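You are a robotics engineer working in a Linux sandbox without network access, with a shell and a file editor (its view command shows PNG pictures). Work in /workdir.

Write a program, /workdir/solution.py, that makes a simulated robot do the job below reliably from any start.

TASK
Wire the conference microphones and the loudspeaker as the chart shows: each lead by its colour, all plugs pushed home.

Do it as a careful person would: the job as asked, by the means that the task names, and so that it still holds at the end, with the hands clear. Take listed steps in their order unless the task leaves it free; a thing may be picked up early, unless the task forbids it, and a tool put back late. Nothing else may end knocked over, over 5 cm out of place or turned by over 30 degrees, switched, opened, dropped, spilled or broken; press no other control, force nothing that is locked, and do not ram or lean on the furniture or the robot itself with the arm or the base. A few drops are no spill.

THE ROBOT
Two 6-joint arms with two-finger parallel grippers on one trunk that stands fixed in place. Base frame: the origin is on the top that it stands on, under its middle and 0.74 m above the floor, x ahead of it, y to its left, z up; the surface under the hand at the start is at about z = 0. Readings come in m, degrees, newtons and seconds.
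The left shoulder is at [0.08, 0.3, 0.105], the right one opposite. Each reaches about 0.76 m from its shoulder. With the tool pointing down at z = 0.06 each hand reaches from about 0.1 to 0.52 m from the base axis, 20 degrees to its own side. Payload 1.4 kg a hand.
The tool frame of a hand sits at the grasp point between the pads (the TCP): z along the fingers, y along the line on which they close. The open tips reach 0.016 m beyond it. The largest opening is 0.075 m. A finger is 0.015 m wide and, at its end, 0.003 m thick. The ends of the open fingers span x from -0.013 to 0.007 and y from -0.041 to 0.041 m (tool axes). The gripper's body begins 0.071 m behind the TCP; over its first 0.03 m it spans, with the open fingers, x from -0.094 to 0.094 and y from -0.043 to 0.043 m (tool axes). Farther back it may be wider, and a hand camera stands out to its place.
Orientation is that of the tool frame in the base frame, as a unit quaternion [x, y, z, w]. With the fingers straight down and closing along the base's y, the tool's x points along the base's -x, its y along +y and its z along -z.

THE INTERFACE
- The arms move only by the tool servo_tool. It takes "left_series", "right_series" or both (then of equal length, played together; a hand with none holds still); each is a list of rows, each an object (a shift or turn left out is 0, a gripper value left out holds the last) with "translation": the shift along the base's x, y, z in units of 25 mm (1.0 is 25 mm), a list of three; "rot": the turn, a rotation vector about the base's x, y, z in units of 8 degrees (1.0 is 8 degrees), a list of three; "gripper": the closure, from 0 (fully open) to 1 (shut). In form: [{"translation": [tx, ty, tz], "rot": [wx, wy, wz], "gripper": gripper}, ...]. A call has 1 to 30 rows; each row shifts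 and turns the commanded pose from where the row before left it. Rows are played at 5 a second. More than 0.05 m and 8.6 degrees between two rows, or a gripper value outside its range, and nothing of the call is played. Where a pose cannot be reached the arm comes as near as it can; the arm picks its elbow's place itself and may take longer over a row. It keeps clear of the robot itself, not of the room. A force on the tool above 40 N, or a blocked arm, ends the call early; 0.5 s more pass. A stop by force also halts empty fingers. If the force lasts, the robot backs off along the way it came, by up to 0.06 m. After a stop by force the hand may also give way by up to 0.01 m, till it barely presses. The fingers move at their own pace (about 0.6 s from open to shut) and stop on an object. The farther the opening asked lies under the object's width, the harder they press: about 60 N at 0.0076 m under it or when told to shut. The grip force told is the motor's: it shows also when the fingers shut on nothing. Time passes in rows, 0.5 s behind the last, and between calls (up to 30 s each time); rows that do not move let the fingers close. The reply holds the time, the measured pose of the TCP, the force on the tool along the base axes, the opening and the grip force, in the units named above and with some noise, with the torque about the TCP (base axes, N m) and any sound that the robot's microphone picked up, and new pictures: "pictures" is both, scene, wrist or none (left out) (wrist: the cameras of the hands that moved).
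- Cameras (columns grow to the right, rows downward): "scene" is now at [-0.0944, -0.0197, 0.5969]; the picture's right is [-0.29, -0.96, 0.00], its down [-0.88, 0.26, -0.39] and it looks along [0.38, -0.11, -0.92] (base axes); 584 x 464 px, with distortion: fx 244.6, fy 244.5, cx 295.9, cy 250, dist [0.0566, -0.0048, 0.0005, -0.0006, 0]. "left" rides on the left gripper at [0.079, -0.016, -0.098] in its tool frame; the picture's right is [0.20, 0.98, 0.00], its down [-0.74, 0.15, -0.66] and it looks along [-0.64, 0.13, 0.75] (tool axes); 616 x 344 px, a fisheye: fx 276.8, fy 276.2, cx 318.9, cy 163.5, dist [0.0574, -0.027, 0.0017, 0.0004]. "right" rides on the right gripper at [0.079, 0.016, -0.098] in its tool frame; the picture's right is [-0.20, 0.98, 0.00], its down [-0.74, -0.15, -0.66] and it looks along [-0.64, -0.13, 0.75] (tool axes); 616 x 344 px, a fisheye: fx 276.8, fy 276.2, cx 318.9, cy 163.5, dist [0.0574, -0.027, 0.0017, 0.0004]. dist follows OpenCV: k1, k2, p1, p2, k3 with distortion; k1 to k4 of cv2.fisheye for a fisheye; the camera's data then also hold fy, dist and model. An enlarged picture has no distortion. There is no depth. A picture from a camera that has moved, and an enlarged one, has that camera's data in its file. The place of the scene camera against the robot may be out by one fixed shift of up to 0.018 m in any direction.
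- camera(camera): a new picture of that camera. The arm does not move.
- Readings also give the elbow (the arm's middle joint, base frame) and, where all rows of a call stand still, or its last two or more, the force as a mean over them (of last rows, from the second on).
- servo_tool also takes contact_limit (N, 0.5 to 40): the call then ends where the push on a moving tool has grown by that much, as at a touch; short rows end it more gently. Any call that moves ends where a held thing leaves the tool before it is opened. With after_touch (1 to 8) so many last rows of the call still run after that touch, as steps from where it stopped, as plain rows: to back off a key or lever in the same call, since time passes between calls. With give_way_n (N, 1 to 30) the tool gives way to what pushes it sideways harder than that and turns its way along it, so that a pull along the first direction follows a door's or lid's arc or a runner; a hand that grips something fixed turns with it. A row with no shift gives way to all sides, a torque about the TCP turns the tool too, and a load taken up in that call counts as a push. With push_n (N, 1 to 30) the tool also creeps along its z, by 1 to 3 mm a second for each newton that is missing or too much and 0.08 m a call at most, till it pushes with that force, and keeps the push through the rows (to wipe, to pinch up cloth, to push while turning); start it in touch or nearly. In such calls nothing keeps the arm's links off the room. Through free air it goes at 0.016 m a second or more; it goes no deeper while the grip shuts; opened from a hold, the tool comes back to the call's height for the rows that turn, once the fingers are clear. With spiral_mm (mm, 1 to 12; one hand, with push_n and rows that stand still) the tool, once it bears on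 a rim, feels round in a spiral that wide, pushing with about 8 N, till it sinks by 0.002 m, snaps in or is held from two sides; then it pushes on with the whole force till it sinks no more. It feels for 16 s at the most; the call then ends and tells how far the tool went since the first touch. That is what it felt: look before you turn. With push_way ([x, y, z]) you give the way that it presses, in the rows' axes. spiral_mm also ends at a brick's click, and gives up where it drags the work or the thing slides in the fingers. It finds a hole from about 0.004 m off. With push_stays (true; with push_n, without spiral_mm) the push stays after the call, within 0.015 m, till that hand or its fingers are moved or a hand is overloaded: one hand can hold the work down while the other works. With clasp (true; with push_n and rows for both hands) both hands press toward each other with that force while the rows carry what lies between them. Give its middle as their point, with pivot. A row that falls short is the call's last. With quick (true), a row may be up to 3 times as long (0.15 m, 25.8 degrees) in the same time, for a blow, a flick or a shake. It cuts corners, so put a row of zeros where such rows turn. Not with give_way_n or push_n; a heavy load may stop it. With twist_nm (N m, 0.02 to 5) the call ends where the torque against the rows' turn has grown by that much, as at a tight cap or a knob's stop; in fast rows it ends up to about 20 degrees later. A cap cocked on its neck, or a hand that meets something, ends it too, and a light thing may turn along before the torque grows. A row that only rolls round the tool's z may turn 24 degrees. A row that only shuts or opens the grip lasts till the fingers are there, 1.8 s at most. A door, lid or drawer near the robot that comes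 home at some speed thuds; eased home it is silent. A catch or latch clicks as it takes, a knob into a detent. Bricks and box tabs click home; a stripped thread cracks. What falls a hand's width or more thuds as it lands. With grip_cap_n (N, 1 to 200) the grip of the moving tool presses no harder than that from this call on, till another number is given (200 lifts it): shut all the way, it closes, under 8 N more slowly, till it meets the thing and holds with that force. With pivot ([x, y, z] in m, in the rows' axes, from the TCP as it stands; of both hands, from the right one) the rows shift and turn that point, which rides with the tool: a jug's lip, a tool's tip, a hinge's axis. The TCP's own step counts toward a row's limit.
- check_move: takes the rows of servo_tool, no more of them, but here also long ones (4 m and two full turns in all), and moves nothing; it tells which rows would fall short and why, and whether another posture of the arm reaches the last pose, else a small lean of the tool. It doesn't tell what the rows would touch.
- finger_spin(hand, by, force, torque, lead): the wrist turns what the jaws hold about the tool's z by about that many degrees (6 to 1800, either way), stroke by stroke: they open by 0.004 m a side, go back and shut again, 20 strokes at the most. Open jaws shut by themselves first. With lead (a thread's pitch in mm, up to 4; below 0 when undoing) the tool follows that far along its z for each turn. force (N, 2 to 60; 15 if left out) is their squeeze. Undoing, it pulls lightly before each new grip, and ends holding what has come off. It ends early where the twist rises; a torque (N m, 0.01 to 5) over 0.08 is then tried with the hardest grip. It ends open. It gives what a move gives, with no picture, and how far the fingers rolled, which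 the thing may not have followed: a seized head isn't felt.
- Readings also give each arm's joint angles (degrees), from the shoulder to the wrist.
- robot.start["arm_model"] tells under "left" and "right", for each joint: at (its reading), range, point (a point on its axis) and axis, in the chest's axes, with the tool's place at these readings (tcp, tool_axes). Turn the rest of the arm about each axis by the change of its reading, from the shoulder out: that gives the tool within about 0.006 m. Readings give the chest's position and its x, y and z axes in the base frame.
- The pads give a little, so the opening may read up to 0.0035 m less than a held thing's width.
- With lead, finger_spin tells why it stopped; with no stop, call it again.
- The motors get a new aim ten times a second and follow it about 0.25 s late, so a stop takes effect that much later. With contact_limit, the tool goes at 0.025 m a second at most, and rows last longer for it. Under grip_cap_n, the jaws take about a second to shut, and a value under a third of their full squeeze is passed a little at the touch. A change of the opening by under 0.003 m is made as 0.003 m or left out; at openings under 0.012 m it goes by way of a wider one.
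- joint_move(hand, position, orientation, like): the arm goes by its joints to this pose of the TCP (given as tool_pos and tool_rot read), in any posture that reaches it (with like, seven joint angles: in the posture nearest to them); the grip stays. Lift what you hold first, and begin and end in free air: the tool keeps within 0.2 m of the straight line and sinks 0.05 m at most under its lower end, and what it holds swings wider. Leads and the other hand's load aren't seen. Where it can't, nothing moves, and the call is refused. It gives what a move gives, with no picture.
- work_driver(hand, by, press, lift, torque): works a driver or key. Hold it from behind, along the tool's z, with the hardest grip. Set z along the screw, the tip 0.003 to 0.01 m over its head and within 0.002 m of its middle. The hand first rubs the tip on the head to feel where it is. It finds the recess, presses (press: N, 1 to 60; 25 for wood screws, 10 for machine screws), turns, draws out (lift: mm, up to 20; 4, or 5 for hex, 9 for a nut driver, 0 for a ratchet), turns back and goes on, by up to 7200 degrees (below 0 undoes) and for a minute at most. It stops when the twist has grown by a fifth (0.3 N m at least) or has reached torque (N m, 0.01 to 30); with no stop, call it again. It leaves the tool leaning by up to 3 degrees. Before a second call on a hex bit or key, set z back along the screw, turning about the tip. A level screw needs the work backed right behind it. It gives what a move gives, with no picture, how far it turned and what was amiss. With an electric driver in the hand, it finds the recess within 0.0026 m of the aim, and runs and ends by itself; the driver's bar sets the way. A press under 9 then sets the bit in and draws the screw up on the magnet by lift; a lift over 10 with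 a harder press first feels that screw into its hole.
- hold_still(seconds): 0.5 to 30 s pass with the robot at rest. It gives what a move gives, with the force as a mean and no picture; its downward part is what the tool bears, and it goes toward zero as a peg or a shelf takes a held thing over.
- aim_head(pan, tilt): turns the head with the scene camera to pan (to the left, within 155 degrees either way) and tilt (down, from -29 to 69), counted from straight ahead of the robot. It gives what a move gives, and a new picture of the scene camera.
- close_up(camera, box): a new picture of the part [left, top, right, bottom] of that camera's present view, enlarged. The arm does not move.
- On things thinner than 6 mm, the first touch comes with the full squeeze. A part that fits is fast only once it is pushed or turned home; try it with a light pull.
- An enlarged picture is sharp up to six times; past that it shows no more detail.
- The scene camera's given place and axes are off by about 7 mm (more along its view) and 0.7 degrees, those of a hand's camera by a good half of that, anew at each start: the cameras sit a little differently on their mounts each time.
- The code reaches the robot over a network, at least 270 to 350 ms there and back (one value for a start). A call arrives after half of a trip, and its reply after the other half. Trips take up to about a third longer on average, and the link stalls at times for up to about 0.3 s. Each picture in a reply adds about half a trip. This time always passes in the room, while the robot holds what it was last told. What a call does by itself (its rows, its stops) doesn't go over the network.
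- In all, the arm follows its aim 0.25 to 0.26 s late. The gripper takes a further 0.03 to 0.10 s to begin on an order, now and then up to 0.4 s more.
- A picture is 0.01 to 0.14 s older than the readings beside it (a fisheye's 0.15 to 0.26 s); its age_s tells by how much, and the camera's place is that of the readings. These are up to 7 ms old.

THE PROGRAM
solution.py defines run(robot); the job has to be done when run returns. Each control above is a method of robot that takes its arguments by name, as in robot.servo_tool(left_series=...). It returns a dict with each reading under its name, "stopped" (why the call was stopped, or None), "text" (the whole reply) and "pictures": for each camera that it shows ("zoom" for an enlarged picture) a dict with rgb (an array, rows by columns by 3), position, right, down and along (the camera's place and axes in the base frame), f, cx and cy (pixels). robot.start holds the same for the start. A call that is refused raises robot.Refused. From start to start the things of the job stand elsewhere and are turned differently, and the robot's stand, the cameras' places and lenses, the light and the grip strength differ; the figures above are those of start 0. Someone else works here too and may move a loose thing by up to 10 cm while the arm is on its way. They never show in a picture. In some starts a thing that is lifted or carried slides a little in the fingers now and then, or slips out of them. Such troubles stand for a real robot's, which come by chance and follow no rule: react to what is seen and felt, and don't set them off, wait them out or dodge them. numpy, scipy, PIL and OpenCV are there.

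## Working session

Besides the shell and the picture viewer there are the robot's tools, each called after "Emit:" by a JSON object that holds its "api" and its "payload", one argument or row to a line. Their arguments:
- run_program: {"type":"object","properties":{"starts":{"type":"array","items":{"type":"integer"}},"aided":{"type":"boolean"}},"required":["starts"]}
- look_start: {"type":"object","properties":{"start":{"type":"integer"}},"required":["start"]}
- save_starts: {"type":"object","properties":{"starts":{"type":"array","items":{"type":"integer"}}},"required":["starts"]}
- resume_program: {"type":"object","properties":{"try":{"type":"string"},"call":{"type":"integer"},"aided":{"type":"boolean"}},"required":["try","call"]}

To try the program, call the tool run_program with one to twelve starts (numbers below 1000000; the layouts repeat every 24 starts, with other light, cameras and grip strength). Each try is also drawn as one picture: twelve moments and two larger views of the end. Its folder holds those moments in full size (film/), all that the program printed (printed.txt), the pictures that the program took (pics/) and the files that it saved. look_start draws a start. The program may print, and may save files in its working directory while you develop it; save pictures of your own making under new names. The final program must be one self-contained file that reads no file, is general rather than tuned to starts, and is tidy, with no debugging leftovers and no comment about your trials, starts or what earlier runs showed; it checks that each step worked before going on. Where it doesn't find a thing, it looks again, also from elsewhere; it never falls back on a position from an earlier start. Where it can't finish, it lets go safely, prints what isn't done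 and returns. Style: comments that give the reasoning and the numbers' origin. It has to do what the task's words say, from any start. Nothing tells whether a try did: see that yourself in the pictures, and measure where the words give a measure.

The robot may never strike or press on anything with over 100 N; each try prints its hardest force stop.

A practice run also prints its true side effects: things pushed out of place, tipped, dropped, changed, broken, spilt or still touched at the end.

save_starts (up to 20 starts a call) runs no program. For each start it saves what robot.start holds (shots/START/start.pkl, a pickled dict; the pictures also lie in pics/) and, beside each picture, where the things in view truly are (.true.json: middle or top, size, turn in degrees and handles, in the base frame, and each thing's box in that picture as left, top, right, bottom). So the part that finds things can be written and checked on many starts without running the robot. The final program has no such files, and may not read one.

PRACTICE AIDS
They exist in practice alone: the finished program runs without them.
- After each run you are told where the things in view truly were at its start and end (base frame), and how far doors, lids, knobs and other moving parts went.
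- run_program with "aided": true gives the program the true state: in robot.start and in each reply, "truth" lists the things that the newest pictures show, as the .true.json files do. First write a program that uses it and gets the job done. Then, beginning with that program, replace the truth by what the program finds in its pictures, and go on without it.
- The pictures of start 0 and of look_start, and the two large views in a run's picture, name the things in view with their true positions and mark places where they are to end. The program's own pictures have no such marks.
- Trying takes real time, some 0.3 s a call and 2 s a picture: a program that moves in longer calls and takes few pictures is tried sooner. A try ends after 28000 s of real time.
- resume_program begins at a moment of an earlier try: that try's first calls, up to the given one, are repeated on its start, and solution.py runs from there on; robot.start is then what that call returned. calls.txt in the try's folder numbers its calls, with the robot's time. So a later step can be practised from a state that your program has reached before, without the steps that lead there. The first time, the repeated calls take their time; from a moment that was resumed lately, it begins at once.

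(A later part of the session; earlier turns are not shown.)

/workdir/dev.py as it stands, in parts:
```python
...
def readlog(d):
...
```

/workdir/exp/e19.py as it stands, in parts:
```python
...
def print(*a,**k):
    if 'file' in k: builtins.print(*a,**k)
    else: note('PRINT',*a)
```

```bash
cd /workdir && cat src/90_job.py src/85_hands.py
```

```text
# ------------------------------------------------------------------------------------------------
# The job
# ------------------------------------------------------------------------------------------------

TRIES = 10  # for each lead; after half of them the other leads get their turn first


class Lead:
    """One try at plugging in those ends of a lead that are still loose."""

    def __init__(self, job, colour):
        self.rig, self.bench, self.lookout, self.hands = job.rig, job.bench, job.lookout, job.hands
        self.plug = self.hands.plug = Plug(colour)
        self.sockets = job.sockets(colour)
        self.bench.whim = min(job.tries[colour], 4)
        middle = np.mean([self.bench.socket(key)[:3, 3] for key in self.sockets], 0)
        self.front = np.r_[middle[:2] - 0.12 * self.bench.row[:2, X], PLUG_RADIUS]  # on the table
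        self.snags = 0  # how often the lead has not come out straight
        self.note_anchor()

    def note_anchor(self):
        self.hands.anchor = next((place(self.bench.socket(key) @ SEATED, TAIL)
                                  for key in self.sockets if key in self.bench.plugged), None)

    def empty_sockets(self, worker):
        """That nearer the helper comes first: the hands will have to meet within a cable of it."""
        return sorted((key for key in self.sockets if key not in self.bench.plugged),
                      key=lambda key: length(self.bench.socket(key)[:3, 3] - ARM_BASE[OTHER[worker]]))

    def pick_up(self, poses, onward):
        """Pick up one of some plugs; `onward` gives the cost of going on, by hand and part."""
        def plan(hand, pose):
            bench = self.bench.beside(self.rig.balls(OTHER[hand]))
            return plan_pick(bench, hand, self.plug, pose, onward[hand])

        pick = cheapest(plan(hand, pose) for hand in onward for pose in poses)
        if pick.cost == np.inf:
            raise Setback(f"the {self.plug.colour} plug cannot be got at")
        self.lookout.duds.append(pick.pose[:3, 3])
        part = self.hands.pick(pick, plan)
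        self.lookout.duds.pop()
        return pick.hand, part

    def fetch(self):
        """Bring a plug into a hand that reaches the sockets, gripped for plugging; gives that hand."""
        bench, hands, plug = self.bench, self.hands, self.plug
        costs = {hand: bench.whim * RANDOM.random() + sum(plan_plugging(bench, hand, plug, key)[0]
                                                          for key in self.empty_sockets(hand))
                 for hand in HANDS}
        detour = DETOUR + min(costs.values())
        poses = persist(self.lookout.loose_plugs, plug, self.front, 2 if hands.anchor is None else 1,
                        recover=self.lookout.change_view)
        hand, part = self.pick_up(poses, {
            hand: {"body": min(costs[hand], detour), "nose": costs[OTHER[hand]] + 1, "boot": detour}
            for hand in HANDS})
        if part == "nose":
            self.hand_over(OTHER[hand])
            return OTHER[hand]
        if part == "boot" or costs[hand] > detour:
            raise Setback(f"the {plug.colour} plug has to be laid down better first")
        self.regrip(hand)
        return hand

    def final_grasp(self, worker):
        return plan_plugging(self.bench, worker, self.plug, self.empty_sockets(worker)[0])[1]

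    def meeting(self, worker, vice, roll=0):
        """Where the worker can take a plug for plugging from the helper's grasp, the `vice`."""
        hold = turn(X, roll) @ self.final_grasp(worker)
        return plan_meeting(self.bench, self.plug, worker, hold, vice, self.hands.anchor, self.front)

    def regrip(self, worker):
        """The worker, who holds a plug by its body, has the helper hold it and takes it anew."""
        hands, final = self.hands, self.final_grasp(worker)
        hands.pass_to(OTHER[worker], "nose", lambda hold: plan_regrip(
            self.bench, self.plug, worker, hold, final, hands.anchor, self.front))
        hands.pass_to(worker, "body", partial(self.meeting, worker))
        hands.rest(OTHER[worker])

    def hand_over(self, worker):
        """The helper, who has picked a plug up by its nose, gives it to the worker.

        If the helper's fingers are in the way of the plug's wide faces, it takes another round.
        """
        hands, helper = self.hands, OTHER[worker]
        if self.meeting(worker, inverse(hands.held[helper])).cost < 4:
            hands.pass_to(worker, "body", partial(self.meeting, worker))
            hands.rest(helper)
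        else:
            hands.pass_to(worker, "body", partial(self.meeting, worker, roll=90 * DEG))
            self.regrip(worker)

    def fetch_far_end(self, worker):
        """Bring the other plug into the helper's hand.

        Left loose, it would be dragged up against the units, where no hand gets at it.  A free
        cable leaves it 0.19 to 0.33 m behind the worker, one that is caught 0.15 m.
        """
        rig, hands, helper = self.rig, self.hands, OTHER[worker]
        hands.clear(helper)
        hands.check_hold(worker, hand_view(rig, worker, 0.45, 0.15))
        spot = hands.lay_out(worker, self.snags > 0)
        poses = self.lookout.loose_plugs(self.plug, spot, 1, further=0)
        if gap(poses[0], rig.tool(worker))[0] > 0.18:
            return self.pick_up(poses, {helper: {"nose": 0}})
        self.snags += 1
        if self.snags < 3:
            raise Setback(f"the {self.plug.colour} cable is caught on a finger")
        return self.fetch_knotted_end(worker, spot)

    def fetch_knotted_end(self, worker, spot):
        """A lead that stays short has a loose knot, as comes of lifting one whose ends lie crossed.

        The worker leans out of the way.  If the helper cannot get at the other plug's nose, it
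        takes any part and draws the knot small.
        """
        rig, helper = self.rig, OTHER[worker]
        self.plug.leash = KNOTTED_LEASH
        rig.glide(worker, rig.tool(worker) @ turn(Y, -30 * DEG))
        start = rig.tool(worker)[:3, 3]
        poses = self.lookout.loose_plugs(self.plug, (start + spot) / 2, 1, further=0)
        if self.pick_up(poses, {helper: {"nose": 0, "body": DETOUR, "boot": DETOUR}})[1] != "nose":
            way = 0.88 * spot + 0.12 * start + 0.015 * UP - rig.tool(helper)[:3, 3]
            rig.glide(helper, shift(*way) @ rig.tool(helper), 0.008)
            raise Setback(f"the {self.plug.colour} lead has a knot")

    def carry_both(self, plugging):
        worker, helper = plugging.hand, OTHER[plugging.hand]
        waiting = plan_waiting(self.bench, helper, self.hands.held[helper], plugging.key,
                               plugging.tool_for(0, 0, 0))
        self.hands.travel({worker: nearest_joints(worker, plugging.lookout()),
                           helper: nearest_joints(helper, waiting)})

    def plug_last(self, worker):
        key, = self.empty_sockets(worker)

        def recover():
            self.regrip(worker)
            self.lookout.follow(self.bench.units[key[0]])

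        persist(lambda: Plugging(self.hands, worker, key).run(), recover=recover)

    def reseat(self, key):
        """Grip a plug that stands proud of its socket, and push it home."""
        bench, hands, plug = self.bench, self.hands, self.plug
        del bench.plugged[key]  # for now it is nothing to keep clear of
        plans = {hand: plan_plugging(bench, hand, plug, key) for hand in HANDS}
        hand = min(HANDS, key=lambda hand: plans[hand][0])
        hold = plans[hand][1]
        try:
            seat = plan_seat(bench, hand, plug, key, inverse(hold))
            seen = hands.find(hand, bench.socket(key) @ seat, hold)
            hands.take(hand, hands.close_in(hand, seen, hold, SNUG_OPENING), "body")
            Plugging(hands, hand, key).push_again()
        finally:
            bench.plugged[key] = plug.colour
            if hand in hands.engaged:
                hands.let_go(hand, RETREAT)

    def connect(self):
        worker = self.fetch()
        if self.hands.anchor is None:
            persist(self.fetch_far_end, worker, tries=7, recover=self.bench.vary)
            plugging = Plugging(self.hands, worker, self.empty_sockets(worker)[0])
            persist(self.carry_both, plugging, recover=self.bench.vary)
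            plugging.run()
            self.note_anchor()
            persist(self.hands.rest, worker)
            self.hand_over(worker)
        self.plug_last(worker)

    def tidy_up(self):
        """Lay down what is still held, and fold the arms."""
        rig, hands = self.rig, self.hands
        holding = [hand for hand in hands.held if rig.grips(hand)]
        if gap(rig.tool("left"), rig.tool("right"))[0] < 0.07:  # both hold the same plug
            holding = holding[:1]
        for hand in sorted(HANDS, key=lambda hand: hand in holding):
            if hand in holding:
                with suppress(Setback):
                    hands.lay_down(hand, self.front)
            hands.clear(hand)


class Job:
    def __init__(self, robot):
        self.rig, self.bench = Rig(robot), Bench()
        self.lookout, self.hands = Lookout(self.rig, self.bench), Hands(self.rig, self.bench)
        self.wiring = {}  # (unit, socket) -> colour
        self.tries = Counter()  # by colour
        self.home_rises = {}  # how high a plug has seemed to stand that a hand then found to be home

    def prepare(self):
        for hand in HANDS:
            persist(self.hands.fold, hand)
        for hand in HANDS:
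            persist(self.hands.calibrate, hand)
        persist(self.lookout.find_units, recover=self.lookout.change_view)
        self.wiring = persist(self.lookout.read_chart, recover=self.lookout.change_view)

    def sockets(self, colour):
        return [key for key in self.wiring if self.wiring[key] == colour]

    def is_proud(self, key):
        """The head camera tells a flat plug's height to within 1.2 mm, a white one's half as well."""
        doubt = (2.5 if self.wiring[key] == "white" else 1.2) * MM
        return (key in self.bench.plugged
                and self.bench.rises.get(key, 0) > self.home_rises.get(key, 0) + doubt)

    def missing(self):
        return [key for key in self.wiring if key not in self.bench.plugged or self.is_proud(key)]

    def rank(self, colour):
        """The middle leads come first, which clears the table where the hands meet."""
        return (self.tries[colour] // (TRIES // 2),
                sum(length(self.bench.socket(key)[:2, 3] - BETWEEN_ARMS)
                    for key in self.sockets(colour)))

    def work(self):
        while True:
            for unit in self.bench.units.values():
                self.lookout.review(unit)
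            colour = min((self.wiring[key] for key in self.missing()), key=self.rank, default=None)
            if colour is None or self.tries[colour] == TRIES:
                return
            lead = Lead(self, colour)
            try:
                for key in filter(self.is_proud, lead.sockets):
                    lead.reseat(key)
                    self.home_rises[key] = self.bench.rises[key]
                if any(key not in self.bench.plugged for key in lead.sockets):
                    lead.connect()
            except Setback as setback:
                print(f"Setback with the {colour} lead: {setback}")
            self.tries[colour] += 1
            persist(lead.tidy_up)


def run(robot):
    job = Job(robot)
    try:
        job.prepare()
        job.work()
    except Setback as setback:
        print(f"Cannot go on: {setback}")
    if not job.wiring:
        print("Not done: no lead is plugged in")
    for key in job.missing():
        print(f"Not done: the {job.wiring[key]} lead is not home in {' '.join(key)}")
# ------------------------------------------------------------------------------------------------
# Handling a plug
# ------------------------------------------------------------------------------------------------

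# What the shut jaws read on each part, in mm: across the plug's y, across its z, and how far a
# reading may be from that.  The pads give by about a millimetre.
FLAT_WIDTHS = {"body": (16.0, 14.1, 1.6), "nose": (10.5, 7.0, 1.6), "boot": (7.0, 7.0, 4.0)}
ROUND_WIDTHS = {"body": (13.2, 13.2, 1.3), "nose": (5.2, 5.2, 1.6), "boot": (7.0, 7.0, 4.0)}
FULL_SQUEEZE = 7.6 * MM  # the jaws press hardest when told to shut this far beyond what they hold


def turned_like(pose, other, angles):
    """A plug's pose, rolled by that one of some angles which brings it nearest to another."""
    options = pose @ turn(X, np.array(angles) * DEG)
    return options[(options[:, :3, :3] * other[:3, :3]).sum((1, 2)).argmax()]


def squared(held, angles):
    """A plug's pose in the tool frame after the jaws have centred it and squared it up."""
    pitch = np.arctan2(-held[Z, X], held[X, X])
    return turned_like(shift(held[X, 3], 0, held[Z, 3]) @ turn(Y, pitch), held, angles)


class Hands:
    def __init__(self, rig, bench):
        self.rig, self.bench = rig, bench
        self.plug = None  # the shape that is being handled
        self.anchor = None  # where its cable is fast, if the other end is in
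        self.held = {}  # hand -> the plug's pose in its tool frame
        self.engaged = set()  # the hands whose fingers are round the plug, open or shut
        self.mismatch = dict.fromkeys(HANDS, np.zeros(3))  # how far off a hand finds the other
        self.bias = dict.fromkeys(HANDS, np.zeros(3))  # and what the head camera has shown

    # -- moving ----------------------------------------------------------------------------------

    def fold(self, hand):
        """Lift a hand from where it starts and fold the arm, before anything is known of the room."""
        rig = self.rig
        tool, q = rig.tool(hand), rig.joints(hand)
        out = length(tool[:2, 3] - ARM_BASE[hand][:2])
        rig.visit(hand, [rest_joints(q[0], out, min(tool[Z, 3] + 0.06, 0.3), 12 * DEG),
                         rest_joints(q[0], out, 0.3, 40 * DEG), rest_joints()])

    def calibrate(self, hand):
        """Find how the camera sits on a hand, against one background after another."""
        rig = self.rig
        for pitch, yaw in ((58, 0), (72, 0), (50, 0), (85, 0), (65, 20), (65, -20)):
            rig.visit(hand, [rest_joints(yaw * DEG, 0.24, 0.37, pitch * DEG)], opening=FULL_OPENING)
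            backdrop = hand_view(rig, hand, 0.27, 0.07)
            sightings = []
            for opening in (0.04, 0.012):
                opening = rig.grip(hand, opening)
                view = hand_view(rig, hand, 0.27, 0.07)
                sightings.append((view, rig.tool(hand), opening, fingertip_pixels(view, backdrop)))
            rig.grip(hand, FULL_OPENING)
            fix = None if any(s[-1] is None for s in sightings) else fit_mount(sightings)
            if fix is not None:
                rig.mount[hand] = fix @ rig.mount[hand]
                rig.visit(hand, [rest_joints()])
                return
        raise Setback(f"the {hand} camera does not show its fingertips")

    def tails(self, tools):
        """Where the cable leaves those plugs that are fast, with the hands at some tool poses."""
        tails = [place(tools[hand] @ self.held[hand], TAIL) for hand in tools if hand in self.held]
        return tails if self.anchor is None else [*tails, self.anchor]

    def travel(self, goals, opening=None):
        """Go to joint angles (by hand) on a free way; with a plug, slowly and within its cable."""
        rig = self.rig
        now = {hand: rig.joints(hand) for hand in HANDS}
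        carrying = any(hand in self.held for hand in goals)

        def by_hand(postures):
            return dict(zip(goals, np.swapaxes(postures, 0, 1)))

        def room(postures):
            q = now | by_hand(postures)
            balls = {hand: rig.balls(hand, q[hand]) for hand in HANDS}
            tools = {hand: tool_pose(hand, q[hand]) for hand in HANDS}
            tails, gaps = self.tails(tools), [ball_clearance(*balls.values())]
            for hand in goals:
                gaps += [self.bench.clearance(balls[hand]), foot_clearance(tools[hand])]
                if carrying and len(tails) == 2:  # the cable must not get caught behind the camera
                    gaps += [self.plug.leash + 0.04 - length(np.subtract(*tails)),
                             line_clearance(tools[hand], *tails) + 0.02]
            return np.min(gaps, 0)

        start, goal = (np.array([each[hand] for hand in goals]) for each in (now, goals))
        if np.abs(goal - start).max() > 1.5 * DEG:
            rig.follow(by_hand(plan_route(start, goal, room, 0.015 if carrying else 0.03)), opening)

    def move(self, hand, tool, opening=None):
        self.travel({hand: nearest_joints(hand, tool)}, opening)

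    def rest(self, hand):
        self.travel({hand: rest_joints()})

    def lay_out(self, hand, is_caught):
        """Lift a lead clear of all others and lay it out straight; gives where its far end lands.

        The fingers first sway away from the cable, or they would scoop it up as they lean forward.
        A cable that `is_caught` behind a finger's root falls out when they sway the other way.
        """
        rig = self.rig
        tools, spot = plan_lay_out(self.bench, hand, self.plug)
        top, *stops = joints_for(hand, tools)
        upright, *turning = plan_turn_about(self.bench, hand, rig.joints(hand), top,
                                            (-75, 30) if is_caught else (50,))
        self.travel({hand: upright})
        rig.visit(hand, turning, 0.02)
        self.travel({hand: top})
        rig.call("hold_still", seconds=2)  # for the lead to stop swinging
        rig.visit(hand, stops, 0.015)
        return spot

    # -- gripping --------------------------------------------------------------------------------

    def look_at_plug(self, hand, guess, reach=0.012, enough=0.7, rolls=(0,)):
        """The plug's fit in a hand's camera, when it may be `reach` from a guess."""
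        view, covers = hand_view(self.rig, hand, 0.3 + 5 * reach, 0.15), self.rig.finger_solids(hand)
        fits = [seek_plug(view, self.plug, guess @ turn(X, roll * DEG), covers, reach, enough)
                for roll in rolls]
        fit = max(fits, key=lambda fit: fit.support + 0.02 * (fit is fits[0]))
        return fit if gap(fit.pose, guess)[0] < reach + 0.025 else Fit(guess, 0.0)

    def check_sight(self, hand, fit):
        if fit.support < 0.4:
            raise Setback(f"the {hand} camera does not show the {self.plug.colour} plug")
        return fit

    def find(self, hand, guess, hold, enough=0.7, rolls=(0,)):
        """Stand off from a grasp and find the plug.  A finger may hide it: then the hand steps aside."""
        tool = guess @ hold @ STAND_OFF
        self.move(hand, tool, LOOK_OPENING)
        fit = self.look_at_plug(hand, guess, 0.035, enough, rolls)
        for aside in np.copysign(0.025, (inverse(tool) @ fit.pose)[Y, 3]) * np.array([1, -1]):
            if fit.support < enough - 0.15:
                self.rig.glide(hand, tool @ shift(y=aside))
                fit = max(fit, self.look_at_plug(hand, guess, 0.035, enough, rolls),
                          key=lambda fit: fit.merit(guess))
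        return self.check_sight(hand, fit)

    def track(self, hand, before):
        """Look again after a short move.

        A poor fit, as with the cable right behind the plug, is mostly wrong in size and thus in
        distance.  That is therefore weighed against what the fit before has said.
        """
        fit = self.check_sight(hand, self.look_at_plug(hand, before.pose))
        eye = (self.rig.tool(hand) @ self.rig.mount[hand])[:3, 3]
        ray = fit.pose[:3, 3] - eye
        doubt = 0.8 * ramp(before.support - fit.support, 0.03, 0.2)
        pose = shift(*doubt * ray * (length(before.pose[:3, 3] - eye) / length(ray) - 1)) @ fit.pose
        if np.any(np.greater(gap(before.pose, pose), (0.03, 40 * DEG))):
            raise Setback(f"the plug has moved away from the {hand} hand")
        return Fit(pose, max(fit.support, before.support - 0.04))

    def close_in(self, hand, seen, hold, opening):
        """Steer the open jaws round a plug that was `seen` from afar; gives its pose."""
        rig = self.rig
        self.engaged.add(hand)
        fit = Fit(seen.pose, seen.support - 0.15)
        for back, play in ((0.02, (5 * MM, 0.11 * opening, 6 * MM)), (0, (2 * MM, 3 * MM, 2 * MM))):
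            for patience in (0.8, 1, 1.25, 1.5):
                if patience > 1:  # a fingertip that touches something would stick there
                    rig.glide(hand, fit.pose @ hold @ shift(z=-back - 8 * MM))
                rig.glide(hand, fit.pose @ hold @ shift(z=-back), opening=opening)
                fit = self.track(hand, fit)
                miss = inverse(rig.tool(hand) @ TIPS) @ fit.pose @ hold @ shift(z=-back) @ TIPS
                miss = max(*np.abs(miss[:3, 3]) / play, length(to_vector(miss)[3:]) / (6 * DEG))
                if miss < patience:
                    break
            if miss > 2.2:
                raise Setback(f"the {hand} hand does not get to the plug")
        return fit.pose

    def take(self, hand, pose, part):
        """Shut the jaws on a part of the plug; their opening shows which way round it is.

        They are told to shut no further than gives their full squeeze.  Should the plug's body slip
        out, they do not crush the cable that follows it.
        """
        rig = self.rig
        held = inverse(rig.tool(hand)) @ pose
        *widths, leeway = (ROUND_WIDTHS if self.plug.is_round else FLAT_WIDTHS)[part]
        width = rig.grip(hand, max(min(widths) * MM - FULL_SQUEEZE, 0)) / MM
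        off = np.abs(width - np.array(widths))
        if off.min() > leeway:
            raise Setback(f"the {hand} hand shut on {width:.1f} mm, not on a plug's {part}")
        self.hold(hand, squared(held, [90 * k for k in range(4) if off[k % 2] == off.min()]))

    def hold(self, hand, held):
        self.held[hand] = held
        axis = place(held, grid(np.linspace(-0.03, self.plug.tip - 0.005, 7), 0, 0))
        self.rig.load[hand] = np.c_[axis, np.full(len(axis), PLUG_RADIUS)]

    def check_grip(self, hand):
        if hand not in self.held or not self.rig.grips(hand):
            raise Setback(f"the {hand} hand no longer holds the {self.plug.colour} plug")

    def check_hold(self, hand, view):
        """Follow a plug that has slid in the jaws: along the pads, or turning between them.

        Its own cable, or a glint, can draw a fit aside, so the pose from the time of the grip is
        kept unless another one fits clearly better.
        """
        self.check_grip(hand)
        tool, covers = self.rig.tool(hand), self.rig.finger_solids(hand)
        pose = tool @ self.held[hand]
        fit = fit_outline(view, self.plug, pose, (0.01, 0.1, 0.01, 0.01, 0.01, 0.01), 0, covers,
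                          axes=tool)
        if fit.support < 0.85:
            pads = tool @ shift(z=0.01)
            turned = pads @ turn(Y, np.array([0, -15, 15, -30, 30]) * DEG) @ inverse(pads) @ pose
            slid = locate(view, self.plug, turned, (2, 0.1, 2, 0.01, 2, 0.01), 0.009, covers, tool)
            if slid.support > max(fit.support + 0.1, 0.6):
                fit = slid
                self.hold(hand, inverse(tool) @ slid.pose)
        if fit.support < 0.3:
            raise Setback(f"the {self.plug.colour} plug is no longer in place in the fingers")

    def let_go(self, hand, distance=0.06):
        """Open the jaws and draw them back along the fingers, on which nothing can catch."""
        rig = self.rig
        if rig.opening(hand) < NEAR_OPENING - 10 * MM:
            rig.grip(hand, NEAR_OPENING)
        self.held.pop(hand, None)
        self.engaged.discard(hand)
        rig.load[hand] = NO_LOAD
        path = joints_for(hand, rig.tool(hand) @ shift(z=-np.arange(0.01, distance + MM, 0.01)))
        steps = np.abs(np.diff(path, axis=0, prepend=path[:1])).max(1)
        path = path[np.maximum.accumulate(steps) < 8 * DEG]  # a wrist swayed far would swing round
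        with suppress(Setback):  # the way on is planned from wherever the hand gets to
            rig.follow({hand: np.clip(path, JOINT_LOW, JOINT_HIGH)})

    def clear(self, hand):
        if hand in self.engaged:
            self.let_go(hand)
        self.rest(hand)

    def lay_down(self, hand, near):
        rig, other = self.rig, OTHER[hand]
        tool = plan_lay_down(self.bench.beside(rig.balls(other)), hand, self.plug, self.held[hand],
                             near, *self.tails({other: rig.tool(other)}))
        self.move(hand, shift(z=0.03) @ tool)
        rig.glide(hand, tool, 0.005)
        self.let_go(hand)

    def pick(self, pick, plan):
        """Pick up a plug.  If from close by it proves to lie otherwise, `plan` makes a new pick."""
        rig, hand = self.rig, pick.hand
        rolls = (0,) if self.plug.is_round else (0, 90)  # the head camera cannot tell these apart
        expected, error = pick.pose[:3, 3], self.bias[hand]
        for _ in range(3):
            seen = self.find(hand, shift(*error) @ pick.pose, pick.grasp, 0.8, rolls)
            error = (seen.pose[:3, 3] - expected) * [1, 1, 0]
            if gap(seen.pose, pick.pose)[1] < 16 * DEG:
                break
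            pose = shift(*expected - seen.pose[:3, 3]) @ seen.pose
            pose[Z, 3] -= min(place(pose, self.plug.corners)[:, Z].min(), 0)
            pick = plan(hand, pose)
            if pick.cost == np.inf:
                raise Setback(f"the {hand} hand cannot get at the {self.plug.colour} plug")
        seen = self.close_in(hand, seen, off_table(self.plug, seen.pose, pick.grasp), pick.opening)
        self.take(hand, seen, pick.part)
        error = (seen[:3, 3] - expected) * [1, 1, 0]
        if length(error) < 0.045:  # else somebody has moved the plug
            self.bench.correct(0.25 * error)  # the head camera and this arm share the blame
            self.bias[hand] = 0.5 * error
        rig.glide(hand, shift(z=0.05) @ rig.tool(hand))
        return pick.part

    def pass_to(self, taker, part, plan):
        """One hand takes the plug from the other; `plan` gives the meeting for the giver's grasp."""
        rig, giver = self.rig, OTHER[taker]

        def meet():
            self.check_grip(giver)
            meeting = plan(inverse(self.held[giver]))
            if meeting.cost == np.inf:
                raise Setback("the hands cannot meet")
            held = turned_like(self.held[giver], inverse(meeting.grasps[giver]), self.plug.alike)
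            self.move(giver, meeting.pose @ inverse(held))
            pose = rig.tool(giver) @ held
            self.plug.jaws = rig.finger_solids(giver, inverse(held))
            try:
                seen = self.find(taker, shift(*self.mismatch[taker]) @ pose, meeting.grasps[taker])
                seen = self.close_in(taker, seen, meeting.grasps[taker], SNUG_OPENING)
            finally:
                self.plug.jaws = ()
            self.take(taker, seen, part)
            # A grip on the nose leaves no doubt which way round the body is, and thus how wide.
            if part == "body" and gap(rig.tool(taker) @ self.held[taker], seen)[1] > 45 * DEG:
                raise Setback(f"the cable has got between the {taker} hand's jaws")
            error = 0.8 * (seen - pose)[:3, 3]
            self.mismatch = {taker: error, giver: -error}

        def recover():
            self.clear(taker)
            self.check_grip(giver)
            with suppress(Setback):  # a plug that is held by its nose may be hidden by the fingers
                self.check_hold(giver, hand_view(rig, giver, 0.45, 0.15))
            self.bench.vary()

        persist(meet, recover=recover)
        self.let_go(giver)
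```

```bash
cd /workdir && cat t67.py; ls runs/043* ; cat exp/dbg.py exp/e19.py exp/lim.py exp/e27.py
```

```text
import sys,re
from dev import *
from lib import *
for d in sorted(sum((glob.glob(f'runs/{r}_start*') for r in sys.argv[1:]),[])):
    if not os.path.exists(d+'/notes.txt') or not os.path.exists(d+'/log.pkl'): continue
    ns=[int(l[1:l.index(']')]) for l in open(d+'/notes.txt') if ' press ' in l]
    L={e['n']:e for e in readlog(d) if 'r' in e}
    for n in ns:
        e=L[n]
        if n-1 not in L or 'told' not in e: continue
        h='left' if 'left_series' in e['k'] else 'right';r=e['r'];dt=r['t']-L[n-1]['r']['t'];F=r[h+'_force']
        T=toolof(e,h);q=joints_for(h,T);g=gap(T,tool_pose(h,e['told'][h]));qp=joints_for(h,toolof(L[n-1],h))
        if '043' in d or (not r['stopped'] and F[2]<9): print(d[5:],n,'dt %.1f'%dt,F,'gap %.0f mm %.0f deg'%(g[0]*1e3,g[1]/DEG),(e['told'][h]-q)/DEG,(e['told'][h]-qp)/DEG,r.get('heard'))
calls.txt
ck169.pkl
ck237.pkl
ck274.pkl
ck297.pkl
end_297.jpg
f
film
film.png
fit_170_1.jpg
fit_180_2.jpg
fit_191_3.jpg
fit_204_10.jpg
fit_204_11.jpg
fit_204_12.jpg
fit_204_4.jpg
fit_204_5.jpg
fit_204_6.jpg
fit_204_7.jpg
fit_204_8.jpg
fit_204_9.jpg
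fit_206_13.jpg
fit_206_14.jpg
fit_206_15.jpg
fit_206_16.jpg
fit_208_17.jpg
fit_210_18.jpg
fit_212_19.jpg
fit_212_20.jpg
fit_220_21.jpg
fit_230_22.jpg
fit_230_23.jpg
fit_230_24.jpg
fit_230_25.jpg
fit_232_26.jpg
fit_234_27.jpg
fit_234_28.jpg
fit_238_29.jpg
fit_238_30.jpg
fit_241_31.jpg
fit_243_32.jpg
fit_245_33.jpg
fit_247_34.jpg
fit_249_35.jpg
fit_251_36.jpg
fit_251_37.jpg
fit_261_38.jpg
fit_263_39.jpg
fit_265_40.jpg
fit_267_41.jpg
fit_270_42.jpg
fit_276_43.jpg
fit_276_44.jpg
fit_279_45.jpg
fit_279_46.jpg
fit_281_47.jpg
fit_281_48.jpg
fit_283_49.jpg
fit_283_50.jpg
fit_285_51.jpg
fit_285_52.jpg
fit_299_53.jpg
fit_301_54.jpg
fit_303_55.jpg
fit_305_56.jpg
fit_307_57.jpg
fit_307_58.jpg
fit_318_59.jpg
fit_318_60.jpg
log.pkl
notes.txt
pics
printed.txt
setback_179.jpg
setback_190.jpg
setback_216.jpg
solution.py
import pickle,time
np.set_printoptions(precision=1,suppress=True,linewidth=200)
LOG=[]
_logf=None
def dump(e):
    global _logf
    if _logf is None: _logf=open('log.pkl','wb')
    pickle.dump(e,_logf);_logf.flush()
def note(*a):
    with open('notes.txt','a') as f: print('[%d]'%len(LOG),*a,file=f)
_call=Rig.call
def _c(s,control,**k):
    r=_call(s,control,**k)
    e=dict(name=control,k=k,told={h:q.copy() for h,q in s.told.items()},r={a:b for a,b in s.reading.items() if a!='pictures'},pics=list(r['pictures']),mount=dict(s.mount),truth=r.get('truth'))
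    LOG.append(control);e['n']=len(LOG);dump(e)
    known=('t','left_','right_','chest','head','stopped','text','pictures','truth')
    ex={a:b for a,b in r.items() if not (a in known or a.startswith(known[1:5]) or 'joints allow' in a or 'stops so far' in a)}
    if control=='servo_tool' and (ex or r['stopped']): note('EXTRA',r['stopped'],ex)
    return r
Rig.call=_c
_follow=Rig.follow
def _f(s,paths,*a,**k):
    q0={h:s.joints(h) for h in paths};lag=dict(s.lag)
    if len(paths)>1: note('travel_together',len(paths['left']),'rows')
    try: _follow(s,paths,*a,**k)
    finally:
        for hand,path in paths.items(): dump(dict(name='follow',n=len(LOG),hand=hand,q0=q0[hand],path=path,q1=s.joints(hand),lag=lag[hand]))
Rig.follow=_f
import os,sys
_NP=[0]
def _draw(view,shape,pose,text,covers=(),half=.04,size=300):
    c=view.pixels(pose[:3,3]);h=half*view.scale(pose[:3,3])
    if isinstance(shape,(Unit,Chart)) or h>view.size[0]/2: c=view.size/2;h=view.size[0]/2
    k=size/(2*h);off=c-h
    im=cv2.warpAffine(cv2.GaussianBlur(view.rgb,(0,0),max(.3,.3/k)),np.array([[k,0,(-off[0]+.5)*k-.5],[0,k,(-off[1]+.5)*k-.5]]),(size,size))
    im=np.clip(im*1.25,0,255).astype(np.uint8)
    P,n,_=shape.outline(view,pose);H=hidden(view,place(pose,P),covers)
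    for p,hh in zip((view.pixels(place(pose,P))-off+.5)*k-.5,H):
        x,y=int(round(p[0])),int(round(p[1]))
        if 0<=x<size and 0<=y<size: im[y,x]=(255,0,255) if hh else (0,255,0)
    cv2.putText(im,text,(2,12),0,.45,(255,255,255))
    os.makedirs('f',exist_ok=True);_NP[0]+=1
    cv2.imwrite('fit_%03d_%d.jpg'%(len(LOG),_NP[0]),im[:,:,::-1],[cv2.IMWRITE_JPEG_QUALITY,95,cv2.IMWRITE_JPEG_SAMPLING_FACTOR,cv2.IMWRITE_JPEG_SAMPLING_FACTOR_444])
U6=np.repeat([MM,DEG],3)
_locate=locate
def locate(view,shape,guesses,doubt,reach,covers=(),*a,**k):
    f=_locate(view,shape,guesses,doubt,reach,covers,*a,**k)
    dump(dict(name='locate',n=len(LOG),shape=getattr(shape,'colour',None) or getattr(shape,'name','CHART'),guesses=guesses,doubt=doubt,reach=reach,covers=covers,cam=view.pose,pose=f.pose,support=f.support,by=sys._getframe(1).f_code.co_name))
    if view.eye[0]>0:
        _draw(view,shape,f.pose,'%d %.2f'%(len(LOG),f.support),covers)
        note('  fit %.2f'%f.support,to_vector(inverse(guesses[0])@f.pose)/U6)
    return f
def wrapm(cls,name,show=False):
    fn=getattr(cls,name)
    def w(s,*a,**k):
        note(name,*[x for x in a if isinstance(x,(str,tuple))],'t=%.0f'%s.rig.reading['t'])
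        r=fn(s,*a,**k)
        if show: note('  ->',r)
        return r
    setattr(cls,name,w)
def checkpoint(job,**extra):
    d=lambda o:{k:v for k,v in o.__dict__.items() if k not in('rig','bench','robot','units','hands','lookout','plug')}
    st=dict(rig=d(job.rig),units={n:u.pose for n,u in job.bench.units.items()},bench=d(job.bench),job=d(job),hands=d(job.hands),lookout=d(job.lookout),plug=job.hands.plug and job.hands.plug.colour,extra=extra)
    pickle.dump(st,open('ck%d.pkl'%len(LOG),'wb'));note('CHECKPOINT')
def restore(robot,file):
    st=pickle.load(open(file,'rb'));job=Job.__new__(Job);job.rig=Rig.__new__(Rig);job.rig.__dict__.update(st['rig']);job.rig.robot=robot
    job.bench=Bench();job.bench.__dict__.update(st['bench']);job.__dict__.update(st['job'])
    job.hands=Hands(job.rig,job.bench);job.lookout=Lookout(job.rig,job.bench);job.hands.__dict__.update(st['hands']);job.lookout.__dict__.update(st['lookout'])
    job.hands.plug=st['plug'] and Plug(st['plug'])
    for n,p in st['units'].items(): job.bench.units[n].pose=p
    LOG.extend([0]*int(file.split('ck')[-1][:-4]))
    return job,st['extra']
for _n in ('pass_to','let_go','lay_down','lay_out'): wrapm(Hands,_n)
_pick=Hands.pick
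def _pk(s,pick,plan):
    g=pick.grasp;note('pick',pick.hand,pick.part,'cost %.1f lean %d'%(pick.cost,round(np.arctan2(g[0,2],-g[0,0])/DEG)),'t=%.0f'%s.rig.reading['t']);return _pick(s,pick,plan)
Hands.pick=_pk
def eul(p): return '%s(%d,%d,%d)'%(np.round(p[:3,3]*1e3).astype(int),*Rotation.from_matrix(p[:3,:3]).as_euler('ZYX',degrees=True))
_take=Hands.take
def _t(s,hand,pose,part):
    h0=inverse(s.rig.tool(hand))@pose
    try: _take(s,hand,pose,part)
    finally: note('take',hand,part,'%.1f'%(s.rig.opening(hand)*1e3),h0[:3,3]*1e3,'lean %.0f'%(np.arctan2(h0[2,0],-h0[0,0])/DEG))
Hands.take=_t
_las=Plugging.look
def _l(s,*a,**k):
    r=_las(s,*a,**k)
    P=inverse(s.unit.pose)@s.rig.tool(s.hand)@s.hands.held[s.hand]
    note('   tip',r,'axis',P[:2,0]/DEG,'yaw %.1f'%(np.arctan2(P[1,1],P[0,1])/DEG));return r
Plugging.look=_l
_ih=Plugging.is_home
def _ihh(s):
    r=_ih(s);note('HOME' if r else 'NOT HOME',s.key,'t=%.0f'%s.rig.reading['t']);return r
Plugging.is_home=_ihh
wrapm(Plugging,'run')
_press=Rig.press
def _p(s,hand,point,force,like):
    _press(s,hand,point,force,like);note('   press %.0f'%force,s.reading.get(hand+'_force'),'z %.1f'%(s.tool(hand)[2,3]*1e3))
Rig.press=_p
_connect=Lead.connect
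LIMIT=[1e9]
class Enough(Exception): pass
_li=Lead.__init__
def _lii(s,job,colour):
    JOB[:]=[job];checkpoint(job);note('CONNECT',colour,'t=%.0f'%job.rig.reading['t'])
    if job.rig.reading['t']>LIMIT[0]: raise Enough()
    _li(s,job,colour)
Lead.__init__=_lii
def _cn(s):
    try: _connect(s)
    except Setback as e:
        note('SETBACK',str(e)[:110]);shot(s,s.front,'setback');raise
Lead.connect=_cn
_ffe=Lead.fetch_far_end
def _ff(s,w):
    try: _ffe(s,w)
    except Setback as e:
        note('SETBACK far',str(e)[:110]);shot(s,s.front,'setback');raise
Lead.fetch_far_end=_ff
def shot(job,p,name,r=.3):
    v=job.lookout.view(p+[0,0,.05],r);cv2.imwrite('%s_%03d.jpg'%(name,len(LOG)),v.rgb[:,:,::-1].astype(np.uint8))
_lp=Lookout.loose_plugs
def _lpp(s,*a,**k):
    r=_lp(s,*a,**k);note('loose',*[eul(p) for p in r]);return r
Lookout.loose_plugs=_lpp
_rv=Lookout.review
def _rvv(s,unit):
    P=unit.pose.copy();n=set(s.bench.plugged);_rv(s,unit);d,a=gap(P,unit.pose)
    if d==0 or d>.006 or a>3*DEG or n!=set(s.bench.plugged): note('REVIEW',unit.name,'%.0f mm %.0f deg'%(d*1e3,a/DEG),n-set(s.bench.plugged))
Lookout.review=_rvv
_work=Job.work
def _wk(s):
    try: _work(s)
    except Enough: pass
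    finally:
        note('END',len(s.bench.plugged),'t=%.0f'%s.rig.reading['t']);shot(s,s.bench.row[:3,3],'end',.36)
Job.work=_wk
JOB=[]
_rs=Lead.reseat
def _rss(s,key):
    note('RESEAT',key,'%.1f'%(s.bench.rises[key]*1e3),'t=%.0f'%s.rig.reading['t'])
    try: _rs(s,key)
    except Setback as e:
        note('SETBACK reseat',str(e)[:110]);raise
Lead.reseat=_rss
wrapm(Lead,'fetch_knotted_end')
_pr=Plugging.run
def _prr(s):
    if JOB: checkpoint(JOB[0],hand=s.hand,key=s.key)
    _pr(s)
Plugging.run=_prr
_persist=persist
def persist(step,*a,**k):
    def st(*a):
        try: return step(*a)
        except Setback as e:
            if step.__name__ not in ('_ff',): note('RETRY',step.__name__,str(e)[:90])
            raise
    return _persist(st,*a,**k)
import builtins
def print(*a,**k):
    if 'file' in k: builtins.print(*a,**k)
    else: note('PRINT',*a)
LIMIT[0]=1500
def run(robot):
    job,_=restore(robot,'/workdir/runs/041_start145/ck127.pkl');job.home_rises={}
    with open('/workdir/runs/041_start145/log.pkl','rb') as f:
        while True:
            e=pickle.load(f)
            if 'told' in e and e['n']==169: break
    LOG[:]=[0]*169
    job.rig.reading=e['r'];job.rig.told=e['told']
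    lead=Lead(job,'blue');held=inverse(plugging_grasp(39*DEG));held[:3,3]=[-.0002,0,.0097];job.hands.hold('right',held)
    lead.fetch=lambda:'right'
    try: lead.connect()
    except Setback as s: print(s)
    lead.tidy_up()
    for u in job.bench.units.values(): job.lookout.review(u)
    note(job.bench.rises);shot(job,job.bench.row[:3,3],'end',.36)
    lead=Lead(job,'red')
    try: lead.reseat(('CHAIR','IN'))
    except Setback as s: print(s)
    lead.tidy_up()
```

```bash
cd /workdir && python t67.py 043 | cut -c1-250; python - <<'E'
from dev import *
import numpy as np
L={e['n']:e for e in readlog(glob.glob('runs/043*')[0]) if 'r' in e}
for n in range(314,320):
    e=L[n];print(n,e['name'],e['r']['text'][:900].replace('\n',' | '));print()
E
sed -n 310,322p runs/043*/calls.txt | cut -c1-300
```

```text
043_start145 253 dt 1.7 [1.8, 2.8, 16.1] gap 116 mm 24 deg [-0.4  4.3  4.8 13.5  5.6  0.7] [-0.8  4.5  6.7 11.7  6.8  1. ] snap
043_start145 287 dt 1.7 [-2.1, -0.7, 15.8] gap 96 mm 21 deg [-0.5  5.5  3.3 11.7  2.7 -1.1] [-0.8  7.   2.7 12.8  3.  -1.4] snap
043_start145 309 dt 1.6 [-2.5, -3.5, 26.3] gap 133 mm 26 deg [ 0.4  8.9  5.9 10.8  5.3  0.2] [ 0.6 10.3  5.4 12.4  5.6  0.7] None
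043_start145 310 dt 1.7 [4.2, 1.5, 28.8] gap 145 mm 27 deg [ 0.8  7.6  7.7 12.1  5.7 -1.7] [ 1.3  4.  14.7  4.6  4.4 -1.9] None
043_start145 311 dt 1.7 [4.9, 2.4, 27.8] gap 150 mm 28 deg [ 0.8  7.6  7.8 12.9  6.2 -1.5] [ 1.4  6.5 10.2 10.1  4.8 -1.5] None
043_start145 312 dt 1.6 [-6.1, -3.4, 28.1] gap 135 mm 25 deg [-0.9  9.2  6.   9.5  6.6 -1.5] [-1.5 11.3  2.1 13.7  6.9 -1.7] None
043_start145 313 dt 1.7 [-6.7, -3.2, 28.5] gap 138 mm 26 deg [-0.8  9.3  6.3  9.8  6.2  0.3] [-1.7 10.5  3.6 12.9  8.5  0.7] None
043_start145 314 dt 1.7 [-4.9, -3.4, 27.3] gap 139 mm 27 deg [-0.7  9.5  6.  10.8  7.  -1.7] [-1.1 10.6  4.  13.1  8.1 -1.9] None
043_start145 315 dt 1.6 [-6.1, -4.1, 27.7] gap 136 mm 27 deg [-0.8  9.5  6.1 10.4  7.4 -1.6] [-1.1 11.   3.3 13.4  8.2 -1.9] None
043_start145 316 dt 2.2 [3.0, 3.7, 3.9] gap 147 mm 28 deg [-0.   9.   7.  12.1  6.1 -2.6] [ 0.8  5.5 11.4  6.   4.4 -1.5] None
314 servo_tool t: 767.6 | left_tool_pos: [0.2807, 0.2972, 0.3344] | left_tool_rot: [0.0, 0.904, -0.001, 0.427] | left_force: [-0.2, 1.3, 0.7] | left_wrist_torque: [-0.03, -0.01, -0.06] | left_opening: 0.0343 | left_finger_force: 0.0 | left_joint angles: [1.1, -29.0, 0.0, 85.5, 73.0, 90.7, 0.7] | left_elbow: [-0.0479, 0.3019, 0.3361] | right_tool_pos: [0.4307, -0.0227, 0.0533] | right_tool_rot: [-0.018, 0.957, -0.021, 0.289] | right_force: [-4.9, -3.4, 27.3] | right_wrist_torque: [-0.04, -0.16, -0.02] | right_opening: 0.014 | right_finger_force: 46.3 | right_joint angles: [42.1, 28.7, 0.0, 87.4, 38.8, 113.2, 34.7] | right_elbow: [0.1689, -0.202, 0.3369] | right joints allow a turn about the tool's z of: [80.0, -160.0] | chest position: [-0.0001, -0.0001, 0.1049] | chest axes: [[1.0, 0.0, 0.0004], [0.0, 1.0, 0.0], [-0.0004, 0.0, 1.0]] | head pan, tilt: [0.0, 50.0]

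315 servo_tool t: 769.2 | left_tool_pos: [0.2807, 0.2972, 0.3344] | left_tool_rot: [0.0, 0.904, -0.001, 0.427] | left_force: [-0.9, 0.1, -1.4] | left_wrist_torque: [-0.04, 0.01, -0.09] | left_opening: 0.0343 | left_finger_force: 0.1 | left_joint angles: [1.1, -29.0, 0.0, 85.5, 73.0, 90.7, 0.7] | left_elbow: [-0.0479, 0.3019, 0.3361] | right_tool_pos: [0.4312, -0.0224, 0.0535] | right_tool_rot: [-0.017, 0.961, -0.025, 0.275] | right_force: [-6.1, -4.1, 27.7] | right_wrist_torque: [0.09, -0.5, 0.03] | right_opening: 0.014 | right_finger_force: 46.3 | right_joint angles: [41.7, 30.2, 0.0, 84.5, 41.9, 112.4, 35.0] | right_elbow: [0.174, -0.1981, 0.333] | right joints allow a turn about the tool's z of: [80.0, -160.0] | chest position: [-0.0001, -0.0001, 0.1049] | chest axes: [[1.0, 0.0, 0.0004], [0.0, 1.0, 0.0], [-0.0004, 0.0, 1.0]] | head pan, tilt: [0.0, 50.0]

316 servo_tool t: 771.4 | left_tool_pos: [0.2807, 0.297, 0.3344] | left_tool_rot: [0.001, 0.904, -0.002, 0.426] | left_force: [0.2, 1.0, 0.0] | left_wrist_torque: [0.0, 0.02, 0.0] | left_opening: 0.0343 | left_finger_force: 0.0 | left_joint angles: [1.1, -29.0, 0.0, 85.5, 73.0, 90.6, 0.7] | left_elbow: [-0.0479, 0.3019, 0.3361] | right_tool_pos: [0.4342, -0.0182, 0.0648] | right_tool_rot: [-0.02, 0.949, -0.009, 0.316] | right_force: [3.0, 3.7, 3.9] | right_wrist_torque: [-0.01, 0.2, 0.01] | right_opening: 0.014 | right_finger_force: 46.0 | right_joint angles: [42.6, 26.6, 0.0, 89.1, 35.6, 114.2, 33.9] | right_elbow: [0.1619, -0.207, 0.3411] | right joints allow a turn about the tool's z of: [80.0, -150.0] | chest position: [-0.0001, -0.0001, 0.1049] | chest axes: [[1.0, 0.0, 0.0], [0.0, 1.0, 0.0], [0.0, 0.0, 1.0]] | head pan, tilt: [0.0, 50.0]

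317 servo_tool t: 773.0 | left_tool_pos: [0.2807, 0.297, 0.3344] | left_tool_rot: [0.001, 0.904, -0.002, 0.426] | left_force: [0.2, 0.4, 0.1] | left_wrist_torque: [-0.05, 0.0, 0.0] | left_opening: 0.0343 | left_finger_force: 0.0 | left_joint angles: [1.1, -29.0, 0.0, 85.5, 73.0, 90.6, 0.7] | left_elbow: [-0.0479, 0.3019, 0.3361] | right_tool_pos: [0.4581, -0.0052, 0.0694] | right_tool_rot: [-0.039, 0.934, 0.001, 0.356] | right_force: [-11.9, -9.5, -12.0] | right_wrist_torque: [-0.03, 0.57, -0.39] | right_opening: 0.014 | right_finger_force: 46.1 | right_joint angles: [42.5, 28.4, 0.0, 87.6, 29.6, 115.3, 29.7] | right_elbow: [0.167, -0.2021, 0.337] | right joints allow a turn about the tool's z of: [90.0, -140.0] | chest position: [-0.0001, -0.0001, 0.1049] | chest axes: [[1.0, 0.0, -0.0002], [0.0, 1.0, 0.0], [0.0002, 0.0, 1.0]] | head pan, tilt: [0.0, 50.0]

318 close_up t: 773.0 | left_tool_pos: [0.2807, 0.297, 0.3344] | left_tool_rot: [0.001, 0.904, -0.002, 0.426] | left_force: [0.2, 0.4, 0.1] | left_wrist_torque: [-0.05, 0.0, 0.0] | left_opening: 0.0343 | left_finger_force: 0.0 | left_joint angles: [1.1, -29.0, 0.0, 85.5, 73.0, 90.6, 0.7] | left_elbow: [-0.0479, 0.3019, 0.3361] | right_tool_pos: [0.4581, -0.0052, 0.0694] | right_tool_rot: [-0.039, 0.934, 0.001, 0.356] | right_force: [-11.9, -9.5, -12.0] | right_wrist_torque: [-0.03, 0.57, -0.39] | right_opening: 0.014 | right_finger_force: 46.1 | right_joint angles: [42.5, 28.4, 0.0, 87.6, 29.6, 115.3, 29.7] | right_elbow: [0.167, -0.2021, 0.337] | right joints allow a turn about the tool's z of: [90.0, -140.0] | chest position: [-0.0001, -0.0001, 0.1049] | chest axes: [[1.0, 0.0, -0.0002], [0.0, 1.0, 0.0], [0.0002, 0.0, 1.0]] | head pan, tilt: [0.0, 50.0]

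319 servo_tool t: 775.5 | left_tool_pos: [0.2807, 0.297, 0.3344] | left_tool_rot: [0.001, 0.904, -0.002, 0.426] | left_force: [0.3, 0.0, 0.5] | left_mean force: [-0.13, 0.2, 0.04] | left_wrist_torque: [0.01, 0.0, -0.02] | left_opening: 0.0343 | left_finger_force: 0.0 | left_joint angles: [1.1, -29.0, 0.0, 85.5, 73.0, 90.6, 0.7] | left_elbow: [-0.0479, 0.3019, 0.3361] | right_tool_pos: [0.5081, 0.0312, 0.1338] | right_tool_rot: [-0.005, 0.875, 0.073, 0.478] | right_force: [-1.6, -0.7, -2.8] | right_mean force: [-2.9, -2.23, -4.04] | right_wrist_torque: [-0.01, 0.1, 0.02] | right_opening: 0.0339 | right_finger_force: 0.0 | right_joint angles: [42.6, 28.0, 0.0, 83.6, 15.5, 118.0, 27.8] | right_elbow: [0.1659, -0.2031, 0.338] | right joints allow a turn about the tool's z of: [90.0, -140.0] | chest position: [-0.0001, -0.0001, 0.1049] | chest axes: [[1.0, 0.0, 0.0], [0.0, 1.0, 0.0], [0.0, 0.0, 1.0]] | head pan, tilt: [0.0, 50.0]

310 760.9 s servo_tool
311 762.6 s servo_tool
312 764.2 s servo_tool
313 765.9 s servo_tool
314 767.6 s servo_tool
315 769.2 s servo_tool
316 771.4 s servo_tool
317 773.0 s servo_tool
318 773.3 s close_up
319 775.5 s servo_tool
320 780.4 s servo_tool
321 785.5 s servo_tool
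```

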